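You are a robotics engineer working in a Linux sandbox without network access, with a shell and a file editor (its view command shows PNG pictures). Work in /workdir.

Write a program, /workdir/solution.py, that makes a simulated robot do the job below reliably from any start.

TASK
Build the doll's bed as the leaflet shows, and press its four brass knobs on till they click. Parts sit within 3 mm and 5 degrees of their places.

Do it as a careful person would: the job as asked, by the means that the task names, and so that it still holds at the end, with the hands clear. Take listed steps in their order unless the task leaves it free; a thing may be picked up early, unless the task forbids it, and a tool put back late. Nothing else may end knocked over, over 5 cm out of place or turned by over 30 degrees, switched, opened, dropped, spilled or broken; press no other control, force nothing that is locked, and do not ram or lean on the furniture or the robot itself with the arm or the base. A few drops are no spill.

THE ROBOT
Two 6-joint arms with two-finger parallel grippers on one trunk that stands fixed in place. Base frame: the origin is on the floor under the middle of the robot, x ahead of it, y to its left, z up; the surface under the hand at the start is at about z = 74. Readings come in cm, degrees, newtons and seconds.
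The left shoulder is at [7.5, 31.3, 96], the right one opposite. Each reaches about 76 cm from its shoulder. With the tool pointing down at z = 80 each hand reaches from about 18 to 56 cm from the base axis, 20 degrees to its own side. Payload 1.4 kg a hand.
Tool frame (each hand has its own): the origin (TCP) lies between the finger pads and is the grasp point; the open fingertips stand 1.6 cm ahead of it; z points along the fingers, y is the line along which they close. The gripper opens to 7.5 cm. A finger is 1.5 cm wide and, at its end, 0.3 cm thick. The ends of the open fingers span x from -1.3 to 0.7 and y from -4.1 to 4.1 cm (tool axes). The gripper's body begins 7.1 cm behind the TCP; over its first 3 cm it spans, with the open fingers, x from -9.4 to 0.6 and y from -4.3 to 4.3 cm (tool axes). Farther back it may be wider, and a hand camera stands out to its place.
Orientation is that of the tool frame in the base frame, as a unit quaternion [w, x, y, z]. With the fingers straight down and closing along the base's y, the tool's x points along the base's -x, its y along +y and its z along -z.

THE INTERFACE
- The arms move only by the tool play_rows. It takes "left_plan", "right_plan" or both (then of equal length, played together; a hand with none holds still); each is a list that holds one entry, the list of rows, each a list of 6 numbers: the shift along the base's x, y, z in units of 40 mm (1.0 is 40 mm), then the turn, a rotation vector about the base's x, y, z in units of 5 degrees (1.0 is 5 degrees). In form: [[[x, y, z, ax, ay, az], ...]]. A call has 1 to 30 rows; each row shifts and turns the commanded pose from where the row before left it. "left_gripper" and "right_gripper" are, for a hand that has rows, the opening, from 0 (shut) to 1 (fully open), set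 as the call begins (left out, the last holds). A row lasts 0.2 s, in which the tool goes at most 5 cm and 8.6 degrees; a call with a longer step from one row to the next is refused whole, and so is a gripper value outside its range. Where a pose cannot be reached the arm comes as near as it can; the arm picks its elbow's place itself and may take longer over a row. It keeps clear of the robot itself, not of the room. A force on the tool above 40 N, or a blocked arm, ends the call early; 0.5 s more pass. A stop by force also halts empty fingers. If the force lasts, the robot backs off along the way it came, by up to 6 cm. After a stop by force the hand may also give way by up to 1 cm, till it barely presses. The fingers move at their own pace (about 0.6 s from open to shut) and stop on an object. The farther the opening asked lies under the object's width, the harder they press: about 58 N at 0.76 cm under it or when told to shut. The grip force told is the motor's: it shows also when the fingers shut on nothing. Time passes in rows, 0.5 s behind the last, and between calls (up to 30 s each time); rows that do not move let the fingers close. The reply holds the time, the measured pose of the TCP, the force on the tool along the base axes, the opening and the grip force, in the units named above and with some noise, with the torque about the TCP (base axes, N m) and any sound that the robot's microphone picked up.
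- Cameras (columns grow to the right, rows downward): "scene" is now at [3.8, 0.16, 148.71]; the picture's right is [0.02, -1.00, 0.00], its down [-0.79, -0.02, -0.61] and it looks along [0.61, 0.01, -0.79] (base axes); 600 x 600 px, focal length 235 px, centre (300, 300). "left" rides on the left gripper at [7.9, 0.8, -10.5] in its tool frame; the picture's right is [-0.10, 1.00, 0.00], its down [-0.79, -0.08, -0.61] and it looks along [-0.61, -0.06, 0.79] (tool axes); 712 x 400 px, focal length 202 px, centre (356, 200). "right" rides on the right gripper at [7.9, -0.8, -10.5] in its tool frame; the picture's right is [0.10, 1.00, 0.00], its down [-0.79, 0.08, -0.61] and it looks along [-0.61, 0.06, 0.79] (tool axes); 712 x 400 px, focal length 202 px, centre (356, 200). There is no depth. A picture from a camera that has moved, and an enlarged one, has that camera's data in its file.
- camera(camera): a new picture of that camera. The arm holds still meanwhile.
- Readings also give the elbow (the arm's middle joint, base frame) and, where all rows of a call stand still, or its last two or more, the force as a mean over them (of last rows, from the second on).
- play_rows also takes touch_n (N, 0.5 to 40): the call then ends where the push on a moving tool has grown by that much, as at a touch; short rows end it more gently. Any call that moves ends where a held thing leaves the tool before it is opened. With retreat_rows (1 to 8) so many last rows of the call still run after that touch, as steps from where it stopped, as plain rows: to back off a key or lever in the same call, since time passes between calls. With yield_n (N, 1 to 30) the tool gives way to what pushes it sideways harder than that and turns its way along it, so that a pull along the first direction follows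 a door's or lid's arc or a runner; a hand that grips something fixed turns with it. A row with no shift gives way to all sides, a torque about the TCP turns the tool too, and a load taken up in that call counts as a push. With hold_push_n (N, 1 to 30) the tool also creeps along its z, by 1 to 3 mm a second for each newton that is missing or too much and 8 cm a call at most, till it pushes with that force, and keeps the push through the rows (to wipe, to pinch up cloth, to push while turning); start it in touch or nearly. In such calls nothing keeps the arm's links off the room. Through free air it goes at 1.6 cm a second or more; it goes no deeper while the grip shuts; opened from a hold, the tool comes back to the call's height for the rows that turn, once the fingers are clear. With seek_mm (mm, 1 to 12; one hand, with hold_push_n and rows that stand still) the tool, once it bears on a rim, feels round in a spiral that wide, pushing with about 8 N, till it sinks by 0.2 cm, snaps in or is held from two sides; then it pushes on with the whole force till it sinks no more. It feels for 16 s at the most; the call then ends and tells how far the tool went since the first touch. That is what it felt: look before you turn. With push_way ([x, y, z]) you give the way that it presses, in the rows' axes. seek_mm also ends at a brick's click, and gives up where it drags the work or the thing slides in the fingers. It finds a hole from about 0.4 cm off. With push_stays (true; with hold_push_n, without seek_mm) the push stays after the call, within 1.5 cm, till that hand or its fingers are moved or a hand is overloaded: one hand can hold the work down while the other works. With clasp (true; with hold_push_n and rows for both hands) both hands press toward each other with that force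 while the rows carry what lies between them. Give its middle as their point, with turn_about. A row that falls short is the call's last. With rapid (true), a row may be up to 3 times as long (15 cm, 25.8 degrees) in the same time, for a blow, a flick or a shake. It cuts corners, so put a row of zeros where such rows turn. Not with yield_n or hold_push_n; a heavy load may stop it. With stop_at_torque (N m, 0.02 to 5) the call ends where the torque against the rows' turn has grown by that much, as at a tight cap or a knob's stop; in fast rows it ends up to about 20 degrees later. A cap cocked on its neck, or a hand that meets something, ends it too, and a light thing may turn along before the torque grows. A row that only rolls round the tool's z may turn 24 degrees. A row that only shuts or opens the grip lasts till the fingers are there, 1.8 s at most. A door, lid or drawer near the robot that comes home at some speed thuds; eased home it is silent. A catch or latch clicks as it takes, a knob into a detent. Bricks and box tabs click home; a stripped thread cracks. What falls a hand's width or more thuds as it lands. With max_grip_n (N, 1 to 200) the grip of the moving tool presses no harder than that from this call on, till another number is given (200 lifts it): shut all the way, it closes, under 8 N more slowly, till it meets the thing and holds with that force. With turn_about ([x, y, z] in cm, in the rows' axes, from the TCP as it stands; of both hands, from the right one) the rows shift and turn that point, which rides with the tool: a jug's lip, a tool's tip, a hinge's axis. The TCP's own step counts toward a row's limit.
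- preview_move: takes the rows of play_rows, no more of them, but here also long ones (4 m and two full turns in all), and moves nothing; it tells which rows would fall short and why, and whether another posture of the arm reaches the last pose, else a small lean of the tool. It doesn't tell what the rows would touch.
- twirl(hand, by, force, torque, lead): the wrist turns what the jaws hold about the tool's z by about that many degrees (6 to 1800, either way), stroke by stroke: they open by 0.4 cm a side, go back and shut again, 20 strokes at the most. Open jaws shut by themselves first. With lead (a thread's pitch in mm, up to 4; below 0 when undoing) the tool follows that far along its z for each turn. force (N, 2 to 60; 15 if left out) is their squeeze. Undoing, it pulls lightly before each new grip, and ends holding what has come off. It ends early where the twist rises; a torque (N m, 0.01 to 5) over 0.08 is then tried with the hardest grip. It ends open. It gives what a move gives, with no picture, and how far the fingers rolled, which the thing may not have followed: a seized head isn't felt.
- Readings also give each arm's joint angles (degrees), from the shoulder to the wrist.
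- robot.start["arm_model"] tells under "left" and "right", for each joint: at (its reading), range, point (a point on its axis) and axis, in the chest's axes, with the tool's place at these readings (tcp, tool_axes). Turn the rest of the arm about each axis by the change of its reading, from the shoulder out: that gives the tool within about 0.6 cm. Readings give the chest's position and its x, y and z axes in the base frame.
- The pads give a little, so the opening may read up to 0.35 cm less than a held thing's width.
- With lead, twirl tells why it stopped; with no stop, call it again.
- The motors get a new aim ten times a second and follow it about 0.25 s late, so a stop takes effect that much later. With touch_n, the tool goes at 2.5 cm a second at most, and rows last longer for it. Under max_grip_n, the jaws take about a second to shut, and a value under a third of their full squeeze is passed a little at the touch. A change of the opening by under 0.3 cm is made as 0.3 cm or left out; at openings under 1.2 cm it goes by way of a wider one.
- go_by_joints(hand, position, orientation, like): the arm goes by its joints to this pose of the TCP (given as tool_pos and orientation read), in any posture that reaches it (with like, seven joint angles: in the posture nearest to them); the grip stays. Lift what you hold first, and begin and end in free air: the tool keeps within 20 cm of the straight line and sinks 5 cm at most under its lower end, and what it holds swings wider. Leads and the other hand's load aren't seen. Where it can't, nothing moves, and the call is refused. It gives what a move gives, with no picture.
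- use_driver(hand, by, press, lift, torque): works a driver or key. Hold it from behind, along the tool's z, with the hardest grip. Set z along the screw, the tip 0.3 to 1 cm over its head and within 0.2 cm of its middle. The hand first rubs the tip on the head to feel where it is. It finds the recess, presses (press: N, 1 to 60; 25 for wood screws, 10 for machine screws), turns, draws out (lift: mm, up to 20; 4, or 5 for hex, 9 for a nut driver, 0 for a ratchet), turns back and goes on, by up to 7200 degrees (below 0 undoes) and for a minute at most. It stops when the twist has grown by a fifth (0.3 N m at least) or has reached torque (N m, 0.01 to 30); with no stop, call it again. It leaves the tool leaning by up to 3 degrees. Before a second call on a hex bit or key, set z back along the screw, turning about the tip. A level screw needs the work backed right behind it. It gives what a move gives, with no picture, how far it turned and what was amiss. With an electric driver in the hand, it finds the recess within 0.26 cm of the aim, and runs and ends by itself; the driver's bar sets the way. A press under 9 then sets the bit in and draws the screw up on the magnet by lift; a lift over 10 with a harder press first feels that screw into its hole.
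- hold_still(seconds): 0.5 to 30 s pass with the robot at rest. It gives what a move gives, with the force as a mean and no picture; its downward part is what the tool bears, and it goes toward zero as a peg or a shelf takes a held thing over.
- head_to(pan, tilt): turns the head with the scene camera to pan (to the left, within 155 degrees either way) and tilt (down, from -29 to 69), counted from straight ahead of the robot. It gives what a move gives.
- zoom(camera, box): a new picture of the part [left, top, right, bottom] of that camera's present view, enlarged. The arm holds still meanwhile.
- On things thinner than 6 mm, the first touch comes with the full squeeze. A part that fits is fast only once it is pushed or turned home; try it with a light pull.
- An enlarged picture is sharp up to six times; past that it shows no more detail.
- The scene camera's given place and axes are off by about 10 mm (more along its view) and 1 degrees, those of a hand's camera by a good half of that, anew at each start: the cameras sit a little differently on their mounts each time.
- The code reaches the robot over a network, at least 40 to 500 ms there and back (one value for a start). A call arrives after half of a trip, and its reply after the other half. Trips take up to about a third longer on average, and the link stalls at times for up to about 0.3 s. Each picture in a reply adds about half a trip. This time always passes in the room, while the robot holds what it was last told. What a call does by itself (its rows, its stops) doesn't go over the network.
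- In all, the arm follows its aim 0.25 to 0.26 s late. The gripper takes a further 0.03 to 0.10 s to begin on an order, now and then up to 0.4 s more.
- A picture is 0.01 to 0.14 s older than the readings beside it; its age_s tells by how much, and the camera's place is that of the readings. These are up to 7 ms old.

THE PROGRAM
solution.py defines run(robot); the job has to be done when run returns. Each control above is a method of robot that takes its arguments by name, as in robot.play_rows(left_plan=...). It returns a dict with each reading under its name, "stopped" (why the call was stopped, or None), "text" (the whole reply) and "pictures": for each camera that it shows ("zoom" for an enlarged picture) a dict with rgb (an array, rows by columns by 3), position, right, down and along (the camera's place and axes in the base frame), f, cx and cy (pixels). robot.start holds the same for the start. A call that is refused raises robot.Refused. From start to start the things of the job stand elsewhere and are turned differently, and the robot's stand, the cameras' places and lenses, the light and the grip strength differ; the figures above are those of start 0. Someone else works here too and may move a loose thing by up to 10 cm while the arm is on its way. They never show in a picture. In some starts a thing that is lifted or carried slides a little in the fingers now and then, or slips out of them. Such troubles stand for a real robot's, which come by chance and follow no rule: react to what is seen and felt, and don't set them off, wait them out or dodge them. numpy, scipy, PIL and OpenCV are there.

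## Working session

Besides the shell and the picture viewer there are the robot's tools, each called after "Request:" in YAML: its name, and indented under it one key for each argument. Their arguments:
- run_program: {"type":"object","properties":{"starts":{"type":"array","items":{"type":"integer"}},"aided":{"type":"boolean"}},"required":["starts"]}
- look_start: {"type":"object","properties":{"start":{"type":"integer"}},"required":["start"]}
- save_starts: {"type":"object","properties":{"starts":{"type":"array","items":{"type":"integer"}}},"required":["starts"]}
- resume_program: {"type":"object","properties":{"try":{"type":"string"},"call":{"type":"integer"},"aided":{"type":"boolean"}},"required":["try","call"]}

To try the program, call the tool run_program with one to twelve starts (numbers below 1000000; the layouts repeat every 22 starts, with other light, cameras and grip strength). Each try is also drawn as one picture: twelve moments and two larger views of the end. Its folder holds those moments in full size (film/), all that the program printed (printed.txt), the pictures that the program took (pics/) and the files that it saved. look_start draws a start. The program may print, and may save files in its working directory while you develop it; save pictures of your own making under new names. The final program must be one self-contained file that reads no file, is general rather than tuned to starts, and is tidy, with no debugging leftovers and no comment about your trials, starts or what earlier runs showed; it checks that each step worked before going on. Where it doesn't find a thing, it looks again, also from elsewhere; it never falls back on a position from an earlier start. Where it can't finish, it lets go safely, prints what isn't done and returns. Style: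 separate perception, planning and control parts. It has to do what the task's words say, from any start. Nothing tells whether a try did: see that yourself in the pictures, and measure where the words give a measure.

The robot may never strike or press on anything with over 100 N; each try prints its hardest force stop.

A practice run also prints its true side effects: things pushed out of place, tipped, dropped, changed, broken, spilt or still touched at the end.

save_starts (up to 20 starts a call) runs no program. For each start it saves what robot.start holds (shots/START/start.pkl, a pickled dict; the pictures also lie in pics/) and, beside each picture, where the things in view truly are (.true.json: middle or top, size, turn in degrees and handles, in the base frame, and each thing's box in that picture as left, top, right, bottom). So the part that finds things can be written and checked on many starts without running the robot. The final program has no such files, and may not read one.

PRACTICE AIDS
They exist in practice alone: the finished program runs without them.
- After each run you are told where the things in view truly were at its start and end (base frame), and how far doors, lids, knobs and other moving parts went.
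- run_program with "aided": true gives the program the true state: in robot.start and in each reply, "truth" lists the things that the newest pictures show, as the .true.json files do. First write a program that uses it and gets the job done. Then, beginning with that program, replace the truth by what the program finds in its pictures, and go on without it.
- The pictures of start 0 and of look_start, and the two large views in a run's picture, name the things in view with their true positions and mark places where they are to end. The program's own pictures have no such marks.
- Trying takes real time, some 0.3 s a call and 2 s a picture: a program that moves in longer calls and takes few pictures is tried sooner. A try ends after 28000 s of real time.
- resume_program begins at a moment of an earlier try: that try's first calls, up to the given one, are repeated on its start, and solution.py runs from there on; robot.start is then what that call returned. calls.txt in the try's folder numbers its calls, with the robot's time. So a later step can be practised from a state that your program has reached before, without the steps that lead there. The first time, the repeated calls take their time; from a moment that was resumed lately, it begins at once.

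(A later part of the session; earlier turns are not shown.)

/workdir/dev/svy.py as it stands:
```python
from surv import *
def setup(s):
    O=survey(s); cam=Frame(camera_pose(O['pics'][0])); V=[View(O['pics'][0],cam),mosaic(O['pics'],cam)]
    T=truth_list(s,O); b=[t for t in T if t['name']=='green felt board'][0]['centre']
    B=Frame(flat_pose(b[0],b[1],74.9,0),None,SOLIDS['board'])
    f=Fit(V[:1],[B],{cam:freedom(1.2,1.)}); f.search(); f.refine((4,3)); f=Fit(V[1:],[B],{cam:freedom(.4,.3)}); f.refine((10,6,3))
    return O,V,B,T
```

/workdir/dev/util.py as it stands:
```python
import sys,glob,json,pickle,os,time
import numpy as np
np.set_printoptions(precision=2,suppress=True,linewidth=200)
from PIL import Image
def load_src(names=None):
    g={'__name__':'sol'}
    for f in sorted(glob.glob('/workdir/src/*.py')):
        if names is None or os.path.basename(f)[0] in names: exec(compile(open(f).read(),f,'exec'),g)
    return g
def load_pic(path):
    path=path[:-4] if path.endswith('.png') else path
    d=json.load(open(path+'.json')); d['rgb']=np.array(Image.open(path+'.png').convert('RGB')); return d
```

```bash
cd /workdir && cat src/g_plan.py
```

```text
# ======================================================================================
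# Planning: reach, clearance, routes and the order of moves
# ======================================================================================

class Carry:
    """One pick and put: the tool's pose at the pick, and the part's pose when let go."""

    def __init__(self, part, arm, grasp, pick, release, cost):
        self.part, self.arm, self.grasp, self.pick, self.release = part, arm, grasp, pick, release
        self.cost, self.settled = cost, None


def cheapest(carries):
    return min((carry for carry in carries if carry), key=lambda carry: carry.cost, default=None)


def gap_between(part, bodies):
    balls = part.solid.balls
    return (box_gaps(part.pose(balls[:, :3]), bodies) - balls[:, 3]).min()


def stacked(poses):
    return np.array([pose.p for pose in poses]), np.array([pose.R for pose in poses])


def chained(a, b):
    """Each pose of one stack chained with each of another."""
    return (a[0][..., None, :] + np.einsum("...ij,nj->...ni", a[1], b[0]), a[1][..., None, :, :] @ b[1])


class Planner:
    LIFT, LOW_LIFT, FALL = 5.0, 2.8, 0.2
    PLAY = 0.55
    LOW_MARGIN, HIGH_MARGIN = np.array([4, 4, 15, 4, 4, 4]), np.array([4, 4, 9, 4, 4, 4])
    TRANSIT_GAP = 2.2
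    BEAM = screen((-6, 6, -10, 10, 0, 70))  # along the scene camera's line of sight
    HAND_ROOM = screen((-10, 12, -5, 5, -20, 2))

    def __init__(self, world):
        self.world = world
        behind = BOARD_HALF[0] + 2
        keep_out = screen((behind, 70, -25, 25, -1, 8), (behind + 2, 70, -25, 25, -1, 27),
                          (behind + 2, 70, -80, 80, -1, 4), (-60, 70, -100, -70, -1, 100))
        self.fixtures = [Frame(Pose(), world.board, keep_out),
                         Frame(Pose(), None, screen(*(np.transpose(b).ravel() for b in TRUNK_BOXES)))]
        self.slots, self.reserved, self.random = [], [], np.random.default_rng(0)

    def obstacles(self, *without):
        return [thing for thing in self.world.things if thing not in without] + self.fixtures

    @contextlib.contextmanager
    def only(self, parts):
        """Plans as if there were no other parts than these."""
        everything, self.world.parts = self.world.parts, parts
        yield
        self.world.parts = everything

    def last_slot(self, kind):
        return [slot for slot in self.slots if slot.kind == kind][-1]

    def ghosts(self, slots):
        """The parts that the bed still lacks, as bodies in their places."""
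        return [Frame(slot.pose, None, SOLIDS[slot.kind]) for slot in slots if slot.part is None]

    def _gaps(self, centres, radii, obstacles, floor):
        """Least distance of each set of balls from the obstacles and from what they stand on."""
        flat = centres.reshape(-1, 3)
        low, high = flat.min(0), flat.max(0)
        near = [body for body in obstacles if norm(np.clip(middle := body.pose(body.solid.centre), low, high) - middle)
                < body.solid.radius + 10]
        gaps = box_gaps(centres, near)
        if floor:
            table = centres[..., 2] - self.world.board.pose.p[2] + BOARD_THICK
            gaps = np.minimum(gaps, np.minimum(table, box_gaps(centres, [self.world.board])) + 0.15)
        return (gaps - radii).min(-1)

    def clearance(self, arm, q, opening, obstacles, load=None, floor=True):
        """Least gap of the arm at these readings; its bulkier parts count as larger than they are."""
        places, axes = arm.calibration.chain(q)
        hand = gripper_balls(opening)
        hand[:, 3] += 0.5 * (hand[:, 2] < -4.5)
        if load is not None:
            hand = np.vstack([hand, np.c_[load.local(load.solid.balls[:, :3]), load.solid.balls[:, 3]]])
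        sets = [(places[-1], axes[-1], hand)] + [(places[k], axes[k], balls + (0, 0, 0, 1))
                                                 for k, balls in LINK_BALLS.items()]
        centres = np.concatenate([p[..., None, :] + balls[:, :3] @ np.swapaxes(R, -1, -2) for p, R, balls in sets], -2)
        return self._gaps(centres, np.concatenate([balls[:, 3] for *_, balls in sets]), obstacles, floor)

    def _strain(self, arm, q):
        room = np.minimum(q - arm.linkage.low - self.LOW_MARGIN, arm.linkage.high - self.HIGH_MARGIN - q)
        room = np.nan_to_num(room, nan=-1).min(-1)
        return np.where(room > 0, ramp(room, 14, 0), np.inf)

    def rate(self, arm, p, R, opening, width, rise, obstacles=None):
        """Cost of coming down by `rise` to each tool pose and closing there; without obstacles, an estimate."""
        cost = np.full(p.shape[:-1], np.inf)
        corners = box(-0.5, 0.6, -opening / 2, opening / 2, TIP_Z, TIP_Z)[::2]
        corners = np.vstack([corners, box(-9.8, 0.6, -4.9, 4.9, -5.4, -5.4)[::2], (12, 0, -10.5)])
        lowest = p[..., 2] + (R[..., 2, :] @ corners.T).min(-1)
        pick = (lowest > floor_at(self.world.board, p[..., 0], p[..., 1]) - 0.9 * (obstacles is not None)) & (R[..., 2, 2] < 0.3)
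        p, R = p[pick], R[pick]
        qs = [arm.calibration.solve(p + EZ * rise * share, R) for share in (0, 1)]
        own = np.maximum(*(self._strain(arm, q) for q in qs))
        own += ramp(np.linalg.norm(p - arm.linkage.base, axis=1), 40, 70) + np.nan_to_num(ramp(qs[0][:, 2], 50, 37))
        within = np.isfinite(own)
        if obstacles is not None and within.any():
            low, high = (q[within] for q in qs)
            gap = self.clearance(arm, np.array([low, (2 * low + high) / 3, high]), opening, obstacles).min(0)
            gap = np.minimum(gap, self.clearance(arm, low, width, []))
            own[within] += np.where(gap > 0.2, 2 * ramp(gap, 0.55, 0.2), np.inf)
        cost[pick] = own
        return cost

    def options(self, arm, kind, grasps, poses, rise, obstacles=None, picking=False):
        """For each pose of a part and each grasp: the least cost, and the symmetry that gives it."""
        turns, extra = zip(*symmetries(kind))
        p, R = chained(chained(stacked(poses), stacked(turns)),
                       stacked([grasp.approach if picking else grasp.local for grasp in grasps]))
        jaws = [((grasp.span if picking else grasp.width) + 2 * self.PLAY, grasp.width) for grasp in grasps]
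        cost = np.zeros(p.shape[:-1])
        for jaw in set(jaws):
            same = np.all(np.equal(jaws, jaw), 1)
            cost[..., same] = self.rate(arm, p[:, :, same], R[:, :, same], *jaw, rise, obstacles)
        cost += np.array(extra)[:, None]
        return cost.min(1), cost.argmin(1)

    def picks(self, part, arm, grasps, obstacles, rise=LIFT):
        """The grasps that can take a part as it lies, each with its cost and tool pose, best first."""
        if not grasps:
            return []
        cost, turn = self.options(arm, part.kind, grasps, [part.pose], rise, obstacles, picking=True)
        turns = symmetries(part.kind)
        return sorted(((c + grasp.cost, grasp, part.pose @ turns[k][0] @ grasp.approach)
                       for c, k, grasp in zip(cost[0], turn[0], grasps) if np.isfinite(c)), key=first)

    def _carry(self, part, arm, picks, pose, rise, obstacles):
        if not picks:
            return None
        put, turn = self.options(arm, part.kind, [grasp for _, grasp, _ in picks], [pose], rise, obstacles)
        k = np.argmin(total := put[0] + [cost for cost, _, _ in picks])
        release = pose @ symmetries(part.kind)[turn[0, k]][0]
        return Carry(part, arm, *picks[k][1:], release, total[k]) if np.isfinite(total[k]) else None

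    @staticmethod
    def _grasps(part, rough):
        return (rough_grasps if rough else grasps_of)(part.kind, nearest_roll(part.kind, part.pose))

    def direct(self, part, slot, rough=False, ghosts=(), exact=True):
        """The cheapest way of taking a part to its slot in one grip, or None."""
        if rough and part.kind == "knob":
            return None
        grasps = self._grasps(part, rough)
        at_pick, at_put = (self.obstacles(*w) + list(ghosts) if exact else None for w in ((), (part,)))
        return cheapest(self._carry(part, arm, self.picks(part, arm, grasps, at_pick), slot.pose,
                                    HOVER[part.kind], at_put) for arm in self.world.arms)

    def handle(self, part, ghosts=()):
        """The best grasp on a part of the bed, to press it or to shift it; or None."""
        grasps = pressing_grasps() if part.kind == "knob" else grasps_of(part.kind)
        return cheapest(Carry(part, arm, grasp, tool, part.pose, cost) for arm in self.world.arms for cost, grasp, tool
                        in self.picks(part, arm, grasps, self.obstacles() + list(ghosts), self.LOW_LIFT)[:1])

    def straddle(self, rail, slot):
        """The best stand for the fingers about a rail that has to be shunted to its seat; or None."""
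        pose, obstacles = slot.upright(rail.pose), self.obstacles(rail)
        for grasps in shunting_grasps(slot.hitch(rail.pose)):
            tools, width, carries = [pose @ grasp.local for grasp in grasps], grasps[0].width, []
            for arm in self.world.arms:
                costs = self.rate(arm, *stacked(tools), width + 3.3, width, self.LOW_LIFT, obstacles)
                carries += [Carry(rail, arm, grasp, tool, rail.pose, cost + grasp.cost)
                            for grasp, tool, cost in zip(grasps, tools, costs) if np.isfinite(cost)]
            if carries:
                return cheapest(carries)
        return None

    def room_before(self, kind):
        """What the bed takes up on the felt by the time that parts of a kind have their turn."""
        if family(kind) == "end" or kind == "rail" and self.slots[1].part is None:
            return self.ghosts(self.slots[:{"tall end": 0, "short end": 1, "rail": 2}[kind]])
        middle = self.slots[0].pose.toward(self.slots[1].pose, 0.5)
        return [Frame(middle, None, screen((-9.6, 9.6, -16.1, 16.1, 0, 7.5)))] + self.ghosts(self.slots[:2])

    def _spots(self, part, obstacles, count=300):
        """Free places on the felt, each as the pose of letting go, the pose after, and a cost."""
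        random, board, solid = self.random, self.world.board.pose, part.solid
        roll = nearest_roll(part.kind, part.pose)
        if part.kind == "knob":
            rolls, count = ([(90, 90), (117, 90), (132, 90)], count) if roll > 90 else ([(90, 90)], count // 2)
        elif part.family == "end" or roll == 0:
            rolls = [(0, 0)]
        else:
            rolls = [(roll - 53 * np.sign(roll), roll - 90 * np.sign(roll)), (roll, roll)]
        tries = count * (60 if part.kind == "rail" else 15)
        shares = random.random((tries, 2)) ** (1.6, 1)
        middles = board(np.c_[2 - BOARD_HALF + shares * (2 * BOARD_HALF - (9, 4)), np.zeros(tries)])
        yaws = random.uniform(0, 360, tries)
        lying = resting(part.kind, rot(EX, rolls[0][1]), 0, 0, 0)
        spread = lying(solid.balls[:, :3]) @ np.swapaxes(spin(2, yaws), 1, 2)
        borne = middles[:, None] + spread * (0.7 if part.kind in BARS else 1)
        inside = np.all(np.abs(board.inv(borne)[..., :2]) < BOARD_HALF - 2, (1, 2))
        gaps = np.zeros(tries)
        gaps[inside] = np.min([box_gaps((middles[:, None] + spread)[inside] + EZ * rise, obstacles) - solid.balls[:, 3]
                               for rise in (0, self.LIFT)], (0, 2))
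        spots = []
        for angles in rolls:
            topples = angles[0] != angles[1]
            for k in np.flatnonzero(gaps > 1.8 + 1.2 * topples)[:count // len(rolls)]:
                release, after = (resting(part.kind, rot(EZ, yaws[k]) @ rot(EX, roll), *middles[k]) for roll in angles)
                spots.append((release.shifted(EZ * self.FALL * (1 + topples)), after, 1.5 * ramp(gaps[k], 6, 1.8)))
        return spots

    def park(self, part, slot, rough=False, for_long=False):
        """A carry to a free place from which the part goes best to its slot, or None."""
        arms, kind = self.world.arms, part.kind
        picks = [self.picks(part, arm, self._grasps(part, rough), self.obstacles()) for arm in arms]
        bed = self.room_before(kind) + self.reserved if for_long else []
        spots = self._spots(part, self.obstacles(part) + bed) if any(picks) and part.family != "panel" else []
        if not spots:
            return None
        release, settled, crowding = zip(*spots)
        earlier = self.ghosts(self.slots[:self.slots.index(slot)])
        fixed = self.obstacles(*self.world.loose(), self.world.holder) + earlier
        seated = Part(kind, slot.pose)
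        puts = [self.picks(seated, arm, grasps_of(kind), fixed, HOVER[kind]) for arm in arms]

        def legs(ends, poses):
            cost = np.full((len(arms), len(poses)), np.inf)
            for k, (arm, own) in enumerate(zip(arms, ends)):
                if own:
                    before, grasps, _ = zip(*own[:14])
                    cost[k] = (self.options(arm, kind, grasps, poses, self.LIFT)[0] + before).min(1)
            return cost

        there, onward = legs(picks, release), legs(puts, settled)
        away = np.array([[norm((pose.p - arm.linkage.base)[:2]) for pose in settled] for arm in arms])
        detour = (12 + away.max(0) / 20 + 10 * ramp(away.min(0), 44, 62)
                  + [abs(nearest_roll(kind, pose)) / 15 * (kind != "knob") for pose in settled])
        hopeful, safe = (there.min(0) + ahead + crowding for ahead in (np.minimum(onward.min(0), detour), detour))
        best = None
        for k in dict.fromkeys([*np.argsort(hopeful)[:40], *np.argsort(safe)[:20]]):
            if hopeful[k] >= (best.cost - 0.7 if best else np.inf):
                continue
            a, b = there[:, k].argmin(), onward[:, k].argmin()
            carry = self._carry(part, arms[a], picks[a][:30], release[k], self.LIFT, self.obstacles(part))
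            after = Part(kind, settled[k])
            if carry and not (for_long and self.in_the_way(after)):
                again = self.picks(after, arms[b], [grasp for _, grasp, _ in puts[b]],
                                   self.obstacles(part) + earlier + [after])
                ahead = {grasp: cost - grasp.cost for cost, grasp, _ in puts[b]}
                carry.settled = settled[k]
                carry.cost += min([detour[k]] + [cost + ahead[grasp] for cost, grasp, _ in again]) + crowding[k]
                best = cheapest((best, carry))
        return best

    def put_aside(self, part, arm, origin, taken_at):
        """A carry that takes a held part to a free place on the felt, or back to where it lay.

        Where its grip allows neither, the tool goes back to where it took the part.
        """
        grasp, obstacles = Grasp(part.local.inv, arm.opening, 0), self.obstacles(part)
        aloft = 50 * (origin.p[2] > self.world.BOARD_LEVEL + 2.5)
        spots = [((taken_at @ part.local).shifted(EZ * 2 * self.FALL), origin, 99),
                 (origin.shifted(EZ * self.FALL), origin, 1.5 + aloft)]
        spots += self._spots(part, obstacles + self.room_before(part.kind))
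        cost, turn = self.options(arm, part.kind, [grasp], [spot[0] for spot in spots], self.LIFT, obstacles)
        k = np.argmin(cost[:, 0] + [spot[2] for spot in spots])
        carry = Carry(part, arm, grasp, None, spots[k][0] @ symmetries(part.kind)[turn[k, 0]][0], cost[k, 0])
        carry.settled = spots[k][1]
        return carry

    def next_carry(self, parts, slot, for_long=False):
        """The best next move toward filling a slot with one of these parts, or None."""
        best = None
        for parking, rough, extra in ((False, False, 0), (True, False, 2), (False, True, 2), (True, True, 5)):
            if best and best.cost < extra + 3 or for_long and not parking:
                continue
            carry = cheapest(self.park(part, slot, rough, for_long) if parking else self.direct(part, slot, rough)
                             for part in parts)
            if carry:
                carry.cost += 2 * parking
            best = cheapest((best, carry))
        return best

    def hindrances(self, slot):
        """The other loose parts that keep the hands from those for a slot; the room that they take is reserved."""
        others = [part for part in self.world.loose() if part.kind != slot.kind and part.family != "panel"]
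        with self.only([part for part in self.world.parts if part not in others]):
            carry = self.next_carry(self.world.loose(slot.kind), slot)
        if carry is None:
            return []
        tools = [carry.pick, carry.release @ carry.grasp.local]
        self.reserved = [Frame(tool, None, self.HAND_ROOM) for tool in tools]
        q, opening = carry.arm.calibration.solve(*stacked(tools)), carry.grasp.span + 2 * self.PLAY
        return [part for part in others if self.clearance(carry.arm, q, opening, [part], floor=False).min() < 0.5]

    def in_the_way(self, part):
        """Whether a loose part lies in the bed's room, or so near that it couldn't be taken later."""
        room = self.room_before(part.kind)
        gap = gap_between(part, room)
        if part.family in ("panel", "holder") or gap > 12:
            return False
        if gap < (4 if part.family == "end" else 1.2):
            return True
        turn = self.slots.index(self.last_slot(part.kind)) - (part.kind == "rail" and self.slots[1].part is None)
        before = [Frame(slot.actual, None, SOLIDS[slot.kind]) for slot in self.slots[:turn]]
        fixed = self.obstacles(*self.world.parts)
        now, then = (min([9] + [pick[0] for arm in self.world.arms for pick in
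                                self.picks(part, arm, self._grasps(part, False), fixed + bed)[:1]])
                     for bed in ([], before))
        return then > now + 3 or then == 9

    def choose_site(self):
        """Lays the bed along the board's near edge, where it takes the fewest moves to build."""
        board, ranked = self.world.board.pose, []
        for y in np.arange(-26, 26.1, 1.5):
            self.slots = bed_slots(board @ Pose((10.4 - BOARD_HALF[0], y, 0)))
            if max(abs(slot.pose.p[1]) for slot in self.slots[:2]) < 40:
                ranked.append((self._site_cost(), self.slots))
        ranked.sort(key=first)
        best = (np.inf, ranked[0][1])
        for cost, self.slots in ranked:
            if cost < best[0]:
                best = min(best, (cost + self._reach_cost(), self.slots), key=first)
        self.slots = best[1]
        self.world.bed.local = self.slots[0].pose.toward(self.slots[1].pose, 0.5)

    def _site_cost(self):
        cost = 0.0
        for thing in self.world.things:
            weight = {"rail": 8, "end": 0, "panel": 100, "holder": 100}.get(thing.family, 4)
            if weight:
                gap = gap_between(thing, self.room_before(thing.kind))
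                cost += weight * ramp(gap, 3.0 if weight == 100 else 6.0, 1.2)
            if thing.family in ("end", "rail", "slat"):
                carry = self.direct(thing, self.last_slot(thing.kind), exact=False)
                cost += min(carry.cost if carry else np.inf, 6)
        return cost

    def _reach_cost(self):
        """The cost of the steps that leave no choice: the far rail, the panels and the far knobs."""
        ends, rail = self.ghosts(self.slots[:2]), Part("rail", self.slots[2].pose)
        costs = [min([60] + [pick[0] for arm in self.world.arms for pick in
                             self.picks(rail, arm, grasps_of("rail"), ends + self.fixtures, HOVER["rail"])[:1]])]
        panels = self.world.loose("tall panel") + self.world.loose("short panel")
        for k, panel in enumerate(panels):
            with self.only(panels[k:]):
                carry = self.direct(panel, self.last_slot(panel.kind), ghosts=ends)
            costs.append(carry.cost if carry else 60)
        for slot in self.slots[11:13]:
            with self.only([]):
                carry = self.handle(Part("knob", slot.pose), ends)
            costs.append(2.2 * carry.cost if carry else 60)
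        return sum(costs)

    def vantage(self, arm, pose, opening, load=None):
        """Joint angles at or near a tool pose, with room for the errors that only a look takes away."""
        offsets = np.mgrid[-3:3.1:1.5, -3:3.1:1.5, 0:4.1:2].reshape(3, -1).T
        offsets = offsets[np.argsort(np.linalg.norm(offsets, axis=1))]
        q = arm.calibration.solve(pose.p + offsets * np.array([1, 0.5])[:, None, None], pose.R + 0 * offsets[..., None])
        within = np.all(arm.linkage.room(q) > 2, 0)
        if not within.any():
            return q[0, 0]
        gaps, midway = self.clearance(arm, q[:, within], opening, self.obstacles(load), load)
        merit = np.minimum(gaps, self.TRANSIT_GAP + 0.3) - 0.15 * np.linalg.norm(offsets[within], axis=1)
        merit -= 1.5 * ramp(q[0, within, 2], 40, 24)
        return q[0, within][np.argmax(merit - 5 * (midway < min(gaps[0], 1.0) - 0.1))]

    def _other_arm(self, arm):
        return [body for other in self.world.arms if other is not arm for body in other.bodies]

    def lookout(self, arm, slot):
        """Joint angles from which the idle arm's camera sees a joint from the side, or None."""
        focus = joint_points(slot.kind, slot.gate) + EZ * 0.3
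        middle, side = focus.mean(0), np.sign(arm.linkage.base[1])
        bearing, height, away, roll, askance = (values.ravel() for values in np.meshgrid(
            side * np.arange(45, 151, 15), (15, 25, 35, 47), (30, 38, 48, 60), (-45, 0, 45), (-32, 0, 32)))
        R = spin(2, bearing + 180) @ spin(1, 90 + height) @ spin(2, roll)
        ways, R = -R[..., 2], R @ spin(0, askance) @ rot(EY, 18)
        eyes = middle + ways * away[:, None]
        q = arm.calibration.solve(eyes - R @ arm.camera.local.p, R)
        sight = unit(self.world.scene.pose.p - middle)
        merit = np.linalg.norm(cross(ways, sight), axis=1) * np.minimum(1, 42 / away) - 0.15 * self._strain(arm, q)
        merit -= 0.05 * (askance != 0)
        if slot.kind in PANELS:  # seen squarely, a plate doesn't show how it is turned
            merit -= 0.36 * ramp(np.abs(ways @ slot.pose.R[:, 1]), 0.7, 1)
        q, eyes, merit = (values[np.isfinite(merit)] for values in (q, eyes, merit))
        if not len(q):
            return None
        working = self._other_arm(arm)
        screens = working + [part for part in self.world.parts
                             if part.slot and part.slot not in slot.supports]
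        points, eyes = np.tile(focus, (len(q), 1)), np.repeat(eyes, len(focus), 0)
        hidden = np.any([body.solid.hides(body.pose.inv(points), body.pose.inv(eyes), 0.4) for body in screens], 0)
        merit -= 0.6 * hidden.reshape(len(q), -1).mean(1) + 0.0008 * np.abs(q - arm.q).max(1)
        lowered = [Frame(body.pose.shifted(-EZ * HOVER[slot.kind]), None, body.solid) for body in working]
        beam = Frame(Pose(middle, swing(EZ, sight)), None, self.BEAM)
        rooms = [self.clearance(arm, q, arm.opening, bodies, floor=False)
                 for bodies in (self.obstacles(), working + lowered, [beam])]
        merit -= 0.2 * ramp(rooms[1], 9, 5) + 0.3 * ramp(rooms[2], 3, -2)
        clear = (rooms[0] > 3) & (rooms[1] > 5) & (rooms[2] > -2)
        return q[clear][np.argmax(merit[clear])] if clear.any() else None

    def route(self, arm, goal, opening, load=None):
        """Joint waypoints from where the arm is to a goal, clear of everything; or None."""
        overhung = [body for body in self.fixtures[:1] if load is not None and gap_between(load, [body]) < 0.5]
        obstacles = [body for body in self.obstacles(load) if body not in overhung] + self._other_arm(arm)
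        start = arm.q
        ends = self.clearance(arm, np.array([start, goal]), opening, obstacles, load)
        tools = [arm.calibration.pose(q) for q in (start, goal)]

        def raised(q, tool):
            upward = [arm.calibration.solve(tool.p + EZ * rise, tool.R) for rise in (4, 9, 15, 22)]
            upward = [[node] for node in upward if arm.linkage.room(node) > 3]
            tipped = [nodes + [(nodes or [q])[0] - (0, angle, 0, 0, 0, 0)]
                      for nodes in [[]] + upward[:2] for angle in (12, 24, 36)]
            outward = [[q + (angle * np.sign(arm.linkage.base[1]), 0, 0, 0, 0, 0)] for angle in (15, 30)]
            return [[q] + nodes for nodes in [[]] + upward + tipped + outward]

        def shortfall(a, b):
            key = a.tobytes() + b.tobytes()
            if key not in checked:
                qs = np.linspace(a, b, int(np.abs(b - a).max() / 2) + 2)
                places = arm.calibration.chain(qs)[0][-1]
                needed = np.min([gap - 0.15 + 0.25 * np.maximum(np.linalg.norm(places - tool.p, axis=1) - 4, 0)
                                 for gap, tool in zip(ends, tools)], 0)
                checked[key] = np.max(np.minimum(needed, self.TRANSIT_GAP)
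                                      - self.clearance(arm, qs, opening, obstacles, load))
            return checked[key]

        checked, paths = {}, []
        for a, b in itertools.product(raised(start, tools[0]), raised(goal, tools[1])):
            paths += [a + b[::-1], a + [rest_joints(arm)] + b[::-1]]
        paths.sort(key=lambda path: np.sum(np.linalg.norm(np.diff(path, axis=0) * (1, 1, 1, .6, .5, .3), axis=1) + 5))
        for allowed in (0.0, 0.7):
            for path in paths:
                legs = sorted(zip(path, path[1:]), key=lambda leg: np.abs(leg[1] - leg[0]).max())
                if all(shortfall(a, b) <= allowed for a, b in legs):
                    return path[1:]
        return wander(start, goal, lambda a, b: arm.linkage.room(b) > 0.5 and shortfall(a, b) <= 0.3)


def wander(start, goal, passable):
    """Waypoints from a start to a goal, found by growing a tree of free legs from each; or None."""
    random, trees = np.random.default_rng(0), ([[start]], [[goal]])
    for count in range(500):
        own, other = trees[count % 2], trees[1 - count % 2]
        aim = random.normal(start + random.random() * (goal - start), 25)
        branch = min(own, key=lambda path: norm(path[-1] - aim))
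        node = branch[-1] + unit(aim - branch[-1]) * random.uniform(5, 25)
        if passable(branch[-1], node):
            own.append(branch + [node])
            facing = min(other, key=lambda path: norm(path[-1] - node))
            if passable(node, facing[-1]):
                path, route = (own[-1] + facing[::-1])[::-1 if count % 2 else 1], []
                while len(path) > 1:
                    path = path[max([1] + [k for k in range(2, len(path)) if passable(path[0], path[k])]):]
                    route.append(path[0])
                return route
    return None


def rest_joints(arm):
    """Drawn back and up, so that the scene camera sees the whole board."""
    return np.array([5 * np.sign(arm.linkage.base[1]), -35, 85, 75, 0, 0.0])
```

```bash
cd /workdir && sed -n '/---- fill short end/,$p' runs/042_start112/log.txt | head -40 | cut -c1-220; echo; grep -E "SETBACK|FORGET|found|MOVE|SITE|CONFIRM" runs/042_start125/log.txt | cut -c1-170 | head -42
```

```text
  99  193.0  ---- fill short end
  99  193.0   MOVE short end (61.79,-20.27,74.90 y96.3 t0.0) -> short end (47.49,-17.43,74.90 y0.9 t0.0) right cost 2.2 rough False lean 30
 100  199.5    mv l 13 d [ 42.49 -44.88 -15.    28.61  14.5   34.41] e [-0.32 -0.8   0.07 -0.31  0.11 -0.09]
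 101  200.5    anchor l [ 0.2   0.   -0.   -0.    0.11 -0.04]
 102  206.0    mv r 18 d [ 22.71  82.13 -28.95 -30.2    4.1   12.66] e [-0.02 -0.01 -0.06 -0.43  0.09  0.03]
 103  206.0     FIT#17 v1 q0.86 | tool 0.25,0.2  0.1s
 103  206.0    inspect True short end (61.75,-20.23,74.90 y96.4 t0.0) moved 0.06,0 
 103  206.0    room 5.00 1.40
 104  209.0    mv r 6 d [  0.31   1.23   9.23 -10.14   0.07   0.22] e [ 0.06 -0.09  0.34 -0.16  0.15  0.15]
 104  209.0    steer [-0.6 -0.  -0.2 -0.2 -0.1 -0.  -0.6 -0.  -0.2]
 105  210.5    grip 0.00 -> 2.16
 106  212.7    mv r 5 d [ 0.02 -1.22 -9.25 10.45  0.03  0.02] e [ 0.14  0.15  0.77 -0.05 -0.39 -0.03]
 106  212.7    FORGET short end (61.24,-20.12,79.33 y-83.4 t0.9)
 106  212.7    SETBACK the short end left the fingers
 106  212.7 ---- take_stock
 107  217.4  mv r 18 d [-22.95 -81.9   28.21  30.41  -4.04 -13.07] e [ 0.31 -0.21  0.41  1.2  -0.91  0.47]
 107  217.4  SURVEY
 111  217.4   FIT#18 v1 q0.87 | bed 0.05,0.0 | T(47.06,9.68,74.90 y0.8 t0.0)  0.3s
 111  217.4  ---- fill short end
 112  226.3   mv l 11 d [-6.2  30.23 13.62  8.22  2.88 -0.89] e [-0.01  0.1  -0.23  0.28  0.12 -0.29]
 113  226.3   FIT#19 v1 q0.82 | tool 0.18,0.1  0.2s
 114  235.4   mv l 11 d [  6.33 -29.51 -13.31  -8.2   -3.21   1.27] e [-0.48 -0.36 -0.78 -0.01 -0.83 -0.09]
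 115  238.6   mv r 10 d [  0.78  50.9  -10.43   5.22  -1.69  -1.13] e [ 0.51  0.61 -0.36 -0.18 -0.79 -0.42]
 116  238.6   FIT#20 v1 q0.69 | tool 0.07,0.3 POOR ['knob(39.79,-30.21,76.00 y-4.6 t90.0)q0.39/58', 'knob(40.22,-39.92,76.00 y-43.5 t90.0)q0.36/75', 'knob(47.42,-26.43,76.00 y-25.6 t90.0)q0.31/94', 'knob(41.73,-44.52,76.
 116  238.6   SURVEY
 120  238.6    FIT#21 v1 q0.85 | bed 0.05,0.0 | T(47.05,9.68,74.90 y0.8 t0.0)  0.4s
 121  253.0   mv r 5 d [ -1.79 -27.1   28.19  -1.1    0.79  -0.71] e [-0.39 -0.3   0.17 -0.46 -0.52 -0.31]
 122  253.0   FIT#22 v1 q0.73 | tool 0.12,0.2 POOR ['knob(39.76,-30.20,76.00 y-12.1 t90.0)q0.32/48'] 0.2s
 122  253.0   SURVEY
 126  253.0    FIT#23 v1 q0.87 | bed 0.09,0.1 | T(47.06,9.66,74.90 y0.8 t0.0)  0.4s
 127  267.4   mv r 9 d [ 46.7   18.05 -17.34   0.93   3.83  46.4 ] e [ 0.12 -0.24  0.46 -0.73 -0.05 -0.15]
 128  267.4   FIT#24 v1 q0.74 | tool 0.15,0.0  0.2s
 129  277.6   mv r 17 d [-89.25   4.63  -5.39   1.81  -6.39 -88.79] e [-0.12  0.36  0.09  0.49 -0.69 -0.06]
 130  277.6   FIT#25 v1 q0.75 | tool 0.17,0.4  0.2s
 130  277.6   SETBACK no short end was within reach
 130  277.6 ---- take_stock
 131  286.6  mv r 11 d [ 43.01 -46.7    4.31  -7.18   6.21  44.67] e [ 0.33 -0.01 -0.32  2.01  0.06  0.6 ]
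 131  286.6  SURVEY
 135  286.6   FIT#26 v1 q0.86 | bed 0.11,0.1 | T(47.05,9.69,74.90 y0.8 t0.0)  0.3s
 135  286.6  ---- fill short end

   8    7.8 found ['tall end(56.09,2.33,74.90 y-0.0 t0.0)', 'short end(50.04,-32.73,74.90 y0.0 t0.0)', 'tall panel(48.51,-47.20,75.50 y-179.9 t0.0)', 'short panel(48.50,-
  17   30.9 SITE (41.41,4.82,74.90 y-0.0 t0.0)
  17   30.9   MOVE slat (46.32,32.48,74.45 y21.0 t9.3) -> park (46.65,28.91,75.10 y9.6 t0.0) left cost 4.9 rough False lean 9
  31   58.5   MOVE slat (47.03,-3.04,74.90 y4.4 t0.0) -> park (33.79,-37.99,75.10 y-88.1 t0.0) right cost 7.8 rough True lean 42
  45   90.5   MOVE slat (65.06,26.34,74.90 y71.8 t0.0) -> park (50.61,24.92,75.10 y11.8 t0.0) left cost 9.8 rough True lean 42
  61  121.2   MOVE slat (29.08,14.51,74.00 y90.2 t0.0) -> park (59.69,18.27,75.10 y-25.4 t0.0) left cost 7.5 rough False lean 15
  70  138.2    SETBACK something keeps the fingers from the slat
  75  143.4   MOVE slat (29.08,14.55,74.00 y90.1 t0.0) -> park (57.73,20.26,75.10 y53.8 t0.0) left cost 7.9 rough False lean 15
  93  177.4   MOVE tall end (56.23,2.19,74.90 y-0.4 t0.0) -> tall end (41.41,18.32,74.90 y-0.0 t0.0) left cost 2.1 rough False lean 30
 118  205.0    CONFIRM True tall end (41.33,18.29,74.90 y-0.1 t0.0) slot (41.41,18.32,74.90 y-0.0 t0.0) 
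 118  205.0   MOVE short end (50.14,-33.10,74.90 y0.4 t0.0) -> short end (41.28,-8.71,74.90 y-0.1 t0.0) right cost 1.0 rough False lean 0
 157  252.2    CONFIRM True short end (41.28,-8.57,74.90 y-0.5 t0.0) slot (41.19,-8.61,74.90 y-0.3 t0.0) 
 157  252.2   MOVE rail (47.54,9.29,74.90 y-0.0 t0.0) -> far rail (47.10,4.87,79.33 y-90.1 t0.0) left cost 1.7 rough False lean 0
 199  307.2    CONFIRM True far rail (47.03,4.93,79.35 y89.9 t0.4) slot (47.01,5.00,79.33 y90.0 t0.0)  [-0.03 -0.01  0.01 -0.11 -0.06  0.03]  
 199  307.2   MOVE rail (52.25,-13.78,74.90 y1.7 t0.0) -> near rail (35.41,5.02,79.33 y90.0 t0.0) right cost 4.8 rough True lean 18
 244  360.8    CONFIRM False near rail (35.42,4.79,80.13 y89.9 t3.3) slot (35.39,4.85,79.33 y89.8 t0.0)  [-0.05 -0.07  1.57 -0.08  0.    0.02]  
 266  391.2  CONFIRM True near rail (35.40,5.04,79.38 y89.7 t0.6) slot (35.44,5.01,79.33 y89.8 t0.0)  [ 0.09  0.08  0.08 -0.05  0.04  0.03]  
 266  391.2   MOVE slat (46.66,29.05,74.90 y-171.0 t0.0) -> slat 5 (41.26,14.56,81.21 y-0.8 t0.0) left cost 0.6 rough False lean 30
 307  438.9    CONFIRM True slat 5 (41.22,14.58,81.26 y-0.5 t0.2) slot (41.27,14.54,81.21 y-0.7 t0.0) 
 307  438.9   MOVE slat (33.73,-37.78,74.90 y-88.1 t0.0) -> slat 1 (41.21,-4.66,81.18 y-0.7 t0.0) right cost 0.4 rough False lean 15
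 350  499.7    CONFIRM True slat 1 (41.14,-4.68,81.25 y-1.0 t0.2) slot (41.19,-4.65,81.23 y-0.8 t0.0) 
 378  534.7  CONFIRM True short end (41.08,-8.48,74.90 y-0.7 t0.0) slot (41.06,-8.42,74.90 y-0.5 t0.0) 
 378  534.7   MOVE slat (32.94,31.27,74.90 y65.5 t0.0) -> slat 4 (41.20,9.84,81.27 y-0.4 t0.0) left cost 0.5 rough False lean 30
 417  586.4    CONFIRM True slat 4 (41.21,9.96,81.19 y-0.4 t0.4) slot (41.27,9.92,81.15 y-0.5 t0.0) 
 417  586.4   MOVE slat (57.78,20.08,74.90 y-126.5 t0.0) -> slat 2 (41.20,0.32,81.15 y-0.5 t0.0) left cost 1.6 rough False lean 15
 462  644.8    CONFIRM True slat 2 (41.14,0.37,81.16 y-0.5 t0.5) slot (41.18,0.35,81.16 y-0.5 t0.0) 
 480  671.9  CONFIRM True short end (41.07,-8.43,74.90 y-0.6 t0.0) slot (41.05,-8.38,74.90 y-0.5 t0.0) 
 480  671.9   MOVE slat (50.40,25.05,74.90 y11.7 t0.0) -> slat 3 (41.18,5.09,81.24 y-0.2 t0.0) left cost 1.2 rough False lean 0
 519  720.9    CONFIRM True slat 3 (41.16,5.25,81.14 y-0.2 t1.1) slot (41.21,5.20,81.14 y-0.3 t0.0) 
 519  720.9   FORGET tall panel (48.60,-47.31,75.50 y-180.0 t0.0)
 522  731.2   found ['tall panel(31.24,19.38,75.50 y90.0 t0.0)']
 522  731.2   SETBACK no tall panel was within reach
 528  735.5   FORGET tall panel (31.24,19.38,75.50 y90.0 t0.0)
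 528  735.5   found ['tall panel(48.54,-47.26,75.50 y-179.8 t0.0)']
 528  735.5   FORGET tall panel (48.54,-47.26,75.50 y-179.8 t0.0)
 532  742.8   found ['tall panel(48.50,-47.43,75.50 y179.4 t0.0)']
 532  742.8   SETBACK no tall panel was within reach
 537  746.6   FORGET tall panel (48.52,-47.27,75.50 y-179.9 t0.0)
 541  753.7   found ['tall panel(48.52,-47.38,75.50 y178.9 t0.0)']
 541  753.7   SETBACK no tall panel was within reach
 546  757.2   FORGET tall panel (48.52,-47.26,75.50 y-179.9 t0.0)
 548  761.4   found ['tall panel(31.21,19.44,75.50 y89.9 t0.0)']
```

View /workdir/runs/042_start112/film.png

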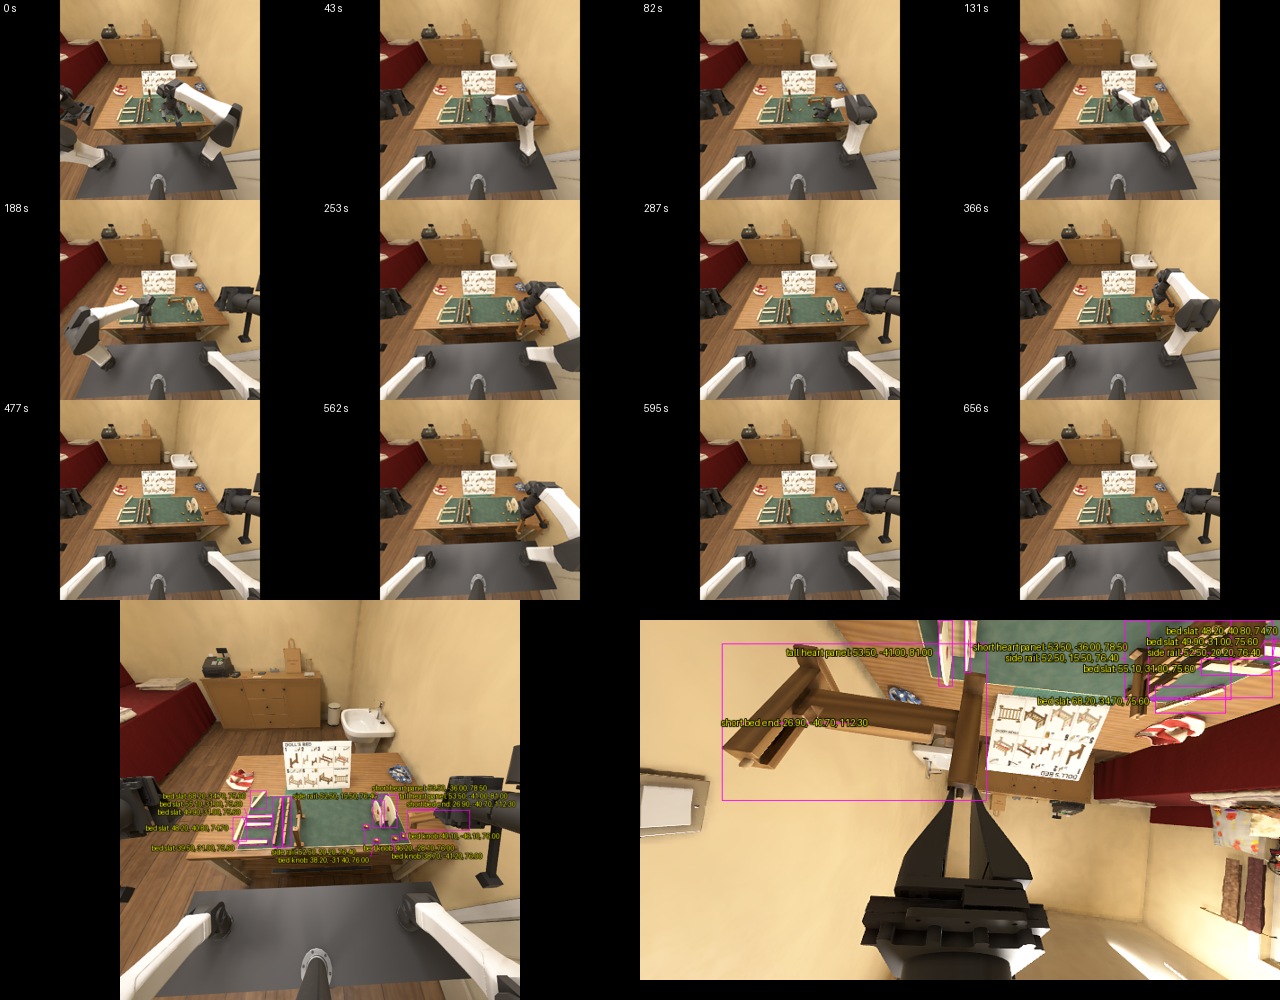

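```bash
cd /workdir && cat dev/rp.py | head -50; cat dev/env.py | head -40; cat dev/dry.py
```

```text
import sys; sys.path.insert(0,'/workdir/dev')
from env import *
exec(open('/workdir/dev/state.py').read())
class Run:
    def __init__(s,name):
        s.d='/workdir/runs/'+name; s.st=pickle.load(open(s.d+'/start.pkl','rb')); s.R=records(s.d); s.job=Job(FakeRobot(s.st)); s.W=s.job.world
        s.files=[f for f in sorted(glob.glob(s.d+'/pics/*.png'),key=lambda f:int(os.path.basename(f).split('_')[0])) if not os.path.basename(f).startswith('000')]
        s.cams={'scene':s.W.scene,**{a.side:a.camera for a in s.W.arms}}; s.fits={r['k']:r for r in s.R if r['t']=='fit'}
    def view(s,cam,i,meta=None): return View({**load_pic(s.files[i]),**(meta or {})},s.cams[cam])
    def at(s,k,when='before'):
        r=s.fits[k]; restore(s.job,r[when]); W=s.W; arm={a.side:a for a in W.arms}.get(r['arm'])
        return [s.view(*v) for v in r['views'] if v[1] is not None],arm,{(W.bed if t=='bed' else W.parts[t]):b for t,b in r['suspects'].items() if t is not None and when=='before'}
    def draw(s,V,scale=1): return [overlay(v,s.W.things+[s.W.board],s.W.screens,4,scale) for v in V]
if __name__=='__main__':
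    r=Run(sys.argv[1]); ims=[]
    for k in sys.argv[2:]:
        k,*sel=k.split(':'); V,a,S=r.at(int(k.rstrip('b')),'before' if k[-1]=='b' else 'after'); ims+=r.draw([V[int(i)] for i in sel] if sel else V)
    sheet(ims,2 if len(ims)!=3 else 3,'/tmp/l.png')
import os; os.environ['OMP_NUM_THREADS']=os.environ['OPENBLAS_NUM_THREADS']='1'
from util import *
globals().update({k:v for k,v in load_src().items() if k!='__name__'})
exec(open('/workdir/dev/draw.py').read()); exec(open('/workdir/dev/truth.py').read())
import sys; sys.path.insert(0,'/workdir/dev')
from svy import *
class FD:
    def __init__(s,side,st): s.side=side; s.linkage=Linkage(st['arm_model'][side],st['chest position']); s.q=s.linkage.from_reading(st[side+'_joint angles'])
    def reading(s,n): return 7.5
class FL:
    def __init__(s,st): s.readings=dict(st)
def true_world(s):
    st=pickle.load(open(f'/workdir/shots/{s}/start.pkl','rb')); W=World(FL(st),[FD(h,st) for h in('left','right')])
    for a in W.arms: a.drive.q=rest_joints(a)
    W.update()
    T=truth_list(s,survey(s)) if s in SURV else truth_all(s); rng=np.random.default_rng(s)
    for t in T:
        k=KIND.get(t['name']); c=t['centre']
        if k is None: continue
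        if k=='board': W.board.local=flat_pose(c[0],c[1],74.9,0); continue
        yaw=t['yaw']+(0 if k in('rail','slat') else 90)
        if k=='knob': R=rot(EZ,t['yaw'])@rot(EX,162 if t['tilt']>120 else 90)
        else: R=rot(EZ,yaw)@rot(EX,90 if t['tilt']>60 else 0)
        p=Part(k,resting(k,R,c[0],c[1],t['foot_top_z'][0] if k!='knob' else c[2]-(1.1 if t['tilt']<120 else 1.4)))
        if k=='tall end': p.local=flat_pose(*p.pose.p,0)
        if k=='holder': W.holder=p
        else: W.parts.append(p)
    return W
def do(P,c,log,tag,slot=None):
    W=P.world; a=c.arm
    for o in W.arms:
        if o is not a: o.drive.q=rest_joints(o)
    W.update()
    q=a.calibration.solve(c.pick.p+EZ*P.LIFT,c.pick.R); r1=P.route(a,P.vantage(a,c.pick.shifted(EZ*P.LIFT),c.grasp.span+2),c.grasp.span+2); a.drive.q=q; W.update()
    c.part.place(Pose(c.part.pose.p+EZ*P.LIFT,c.part.pose.R)); c.part.parent=a.tool; c.part.local=c.grasp.local.inv
    t=c.release@c.grasp.local; q=a.calibration.solve(t.p+EZ*(HOVER[c.part.kind] if c.settled is None else P.LIFT),t.R); r2=P.route(a,P.vantage(a,a.calibration.pose(q),c.grasp.width,c.part),c.grasp.width,c.part); a.drive.q=a.calibration.solve(t.p+EZ*P.LIFT,t.R); W.update()
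    lo=''
    if slot is not None and c.settled is None and slot.kind!='tall end':
        qa=a.drive.q; a.drive.q=q; W.update(); o=[x for x in W.arms if x is not a][0]; ql=P.lookout(o,slot); lo='!L' if ql is None else '' if P.route(o,ql,7.5) else '!LR'; a.drive.q=qa; W.update()
    c.part.place(c.settled or c.release)
    ln=np.degrees(np.arccos(-t.R[2,2])); lp=np.degrees(np.arccos(-c.pick.R[2,2]))
    log.append(f"{tag}{a.side[0].upper()}{c.cost:.0f}"+'~'*c.grasp.rough+(f'<{lp:.0f}/{ln:.0f}>' if VERB else '')+('' if r1 else '!R1')+('' if r2 else '!R2')+lo)
def desc(L): return str([(p.middle[:2].round().astype(int).tolist(),round(p.pose.yaw),round(p.pose.tilt)) for p in L])
def dry(s):
    W=true_world(s); P=Planner(W); t0=time.time(); P.choose_site(); log=[f'{s} n{len(W.parts)} y{P.slots[0].pose.p[1]-13.5:.0f} {time.time()-t0:.0f}s']; n=[0]
    J=Job.__new__(Job); J.world,J.planner,J.clearings=W,P,collections.Counter(); J.search=lambda k:None; J.resited=False
    def move(c,sl):
        do(P,c,log,c.part.family[0] if c.settled is None else '_' if sl is cur else 'c'+c.part.family[0],sl); n[0]+=1
        if c.settled is None:
            c.part.local=sl.pose; c.part.slot=sl; sl.part=c.part
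            if sl.kind=='knob': pr=P.handle(c.part); log[-1]+=f'/{pr.cost:.0f}' if pr else 'NOPRESS'
            if sl in P.slots[3:4]+P.slots[8:9]+P.slots[10:11]+P.slots[14:]: h=P.handle(P.slots[10].part or P.slots[1].part); log[-1]+='' if h else '[NOSQ]'
            if sl.kind=='rail': h=P.handle(c.part); log[-1]+=f'/{h.cost:.0f}' if h else '[NOSHUNT]'
        return True
    J.move=move
    for ix in range(15):
        for k in range(12):
            cur=P.slots[ix]
            if cur.part or not W.loose(cur.kind): break
            ds=desc(W.loose(cur.kind))
            try: J.fill(cur)
            except Setback: log.append('FAIL '+cur.name+ds); break
        else: log.append('LOOP '+cur.name)
    print(' '.join(log),f'= {n[0]} {time.time()-t0:.0f}s'); return W,P
VERB=0
if __name__=='__main__':
    for s in ([int(a) for a in sys.argv[1:]] or range(20)): dry(s)
```

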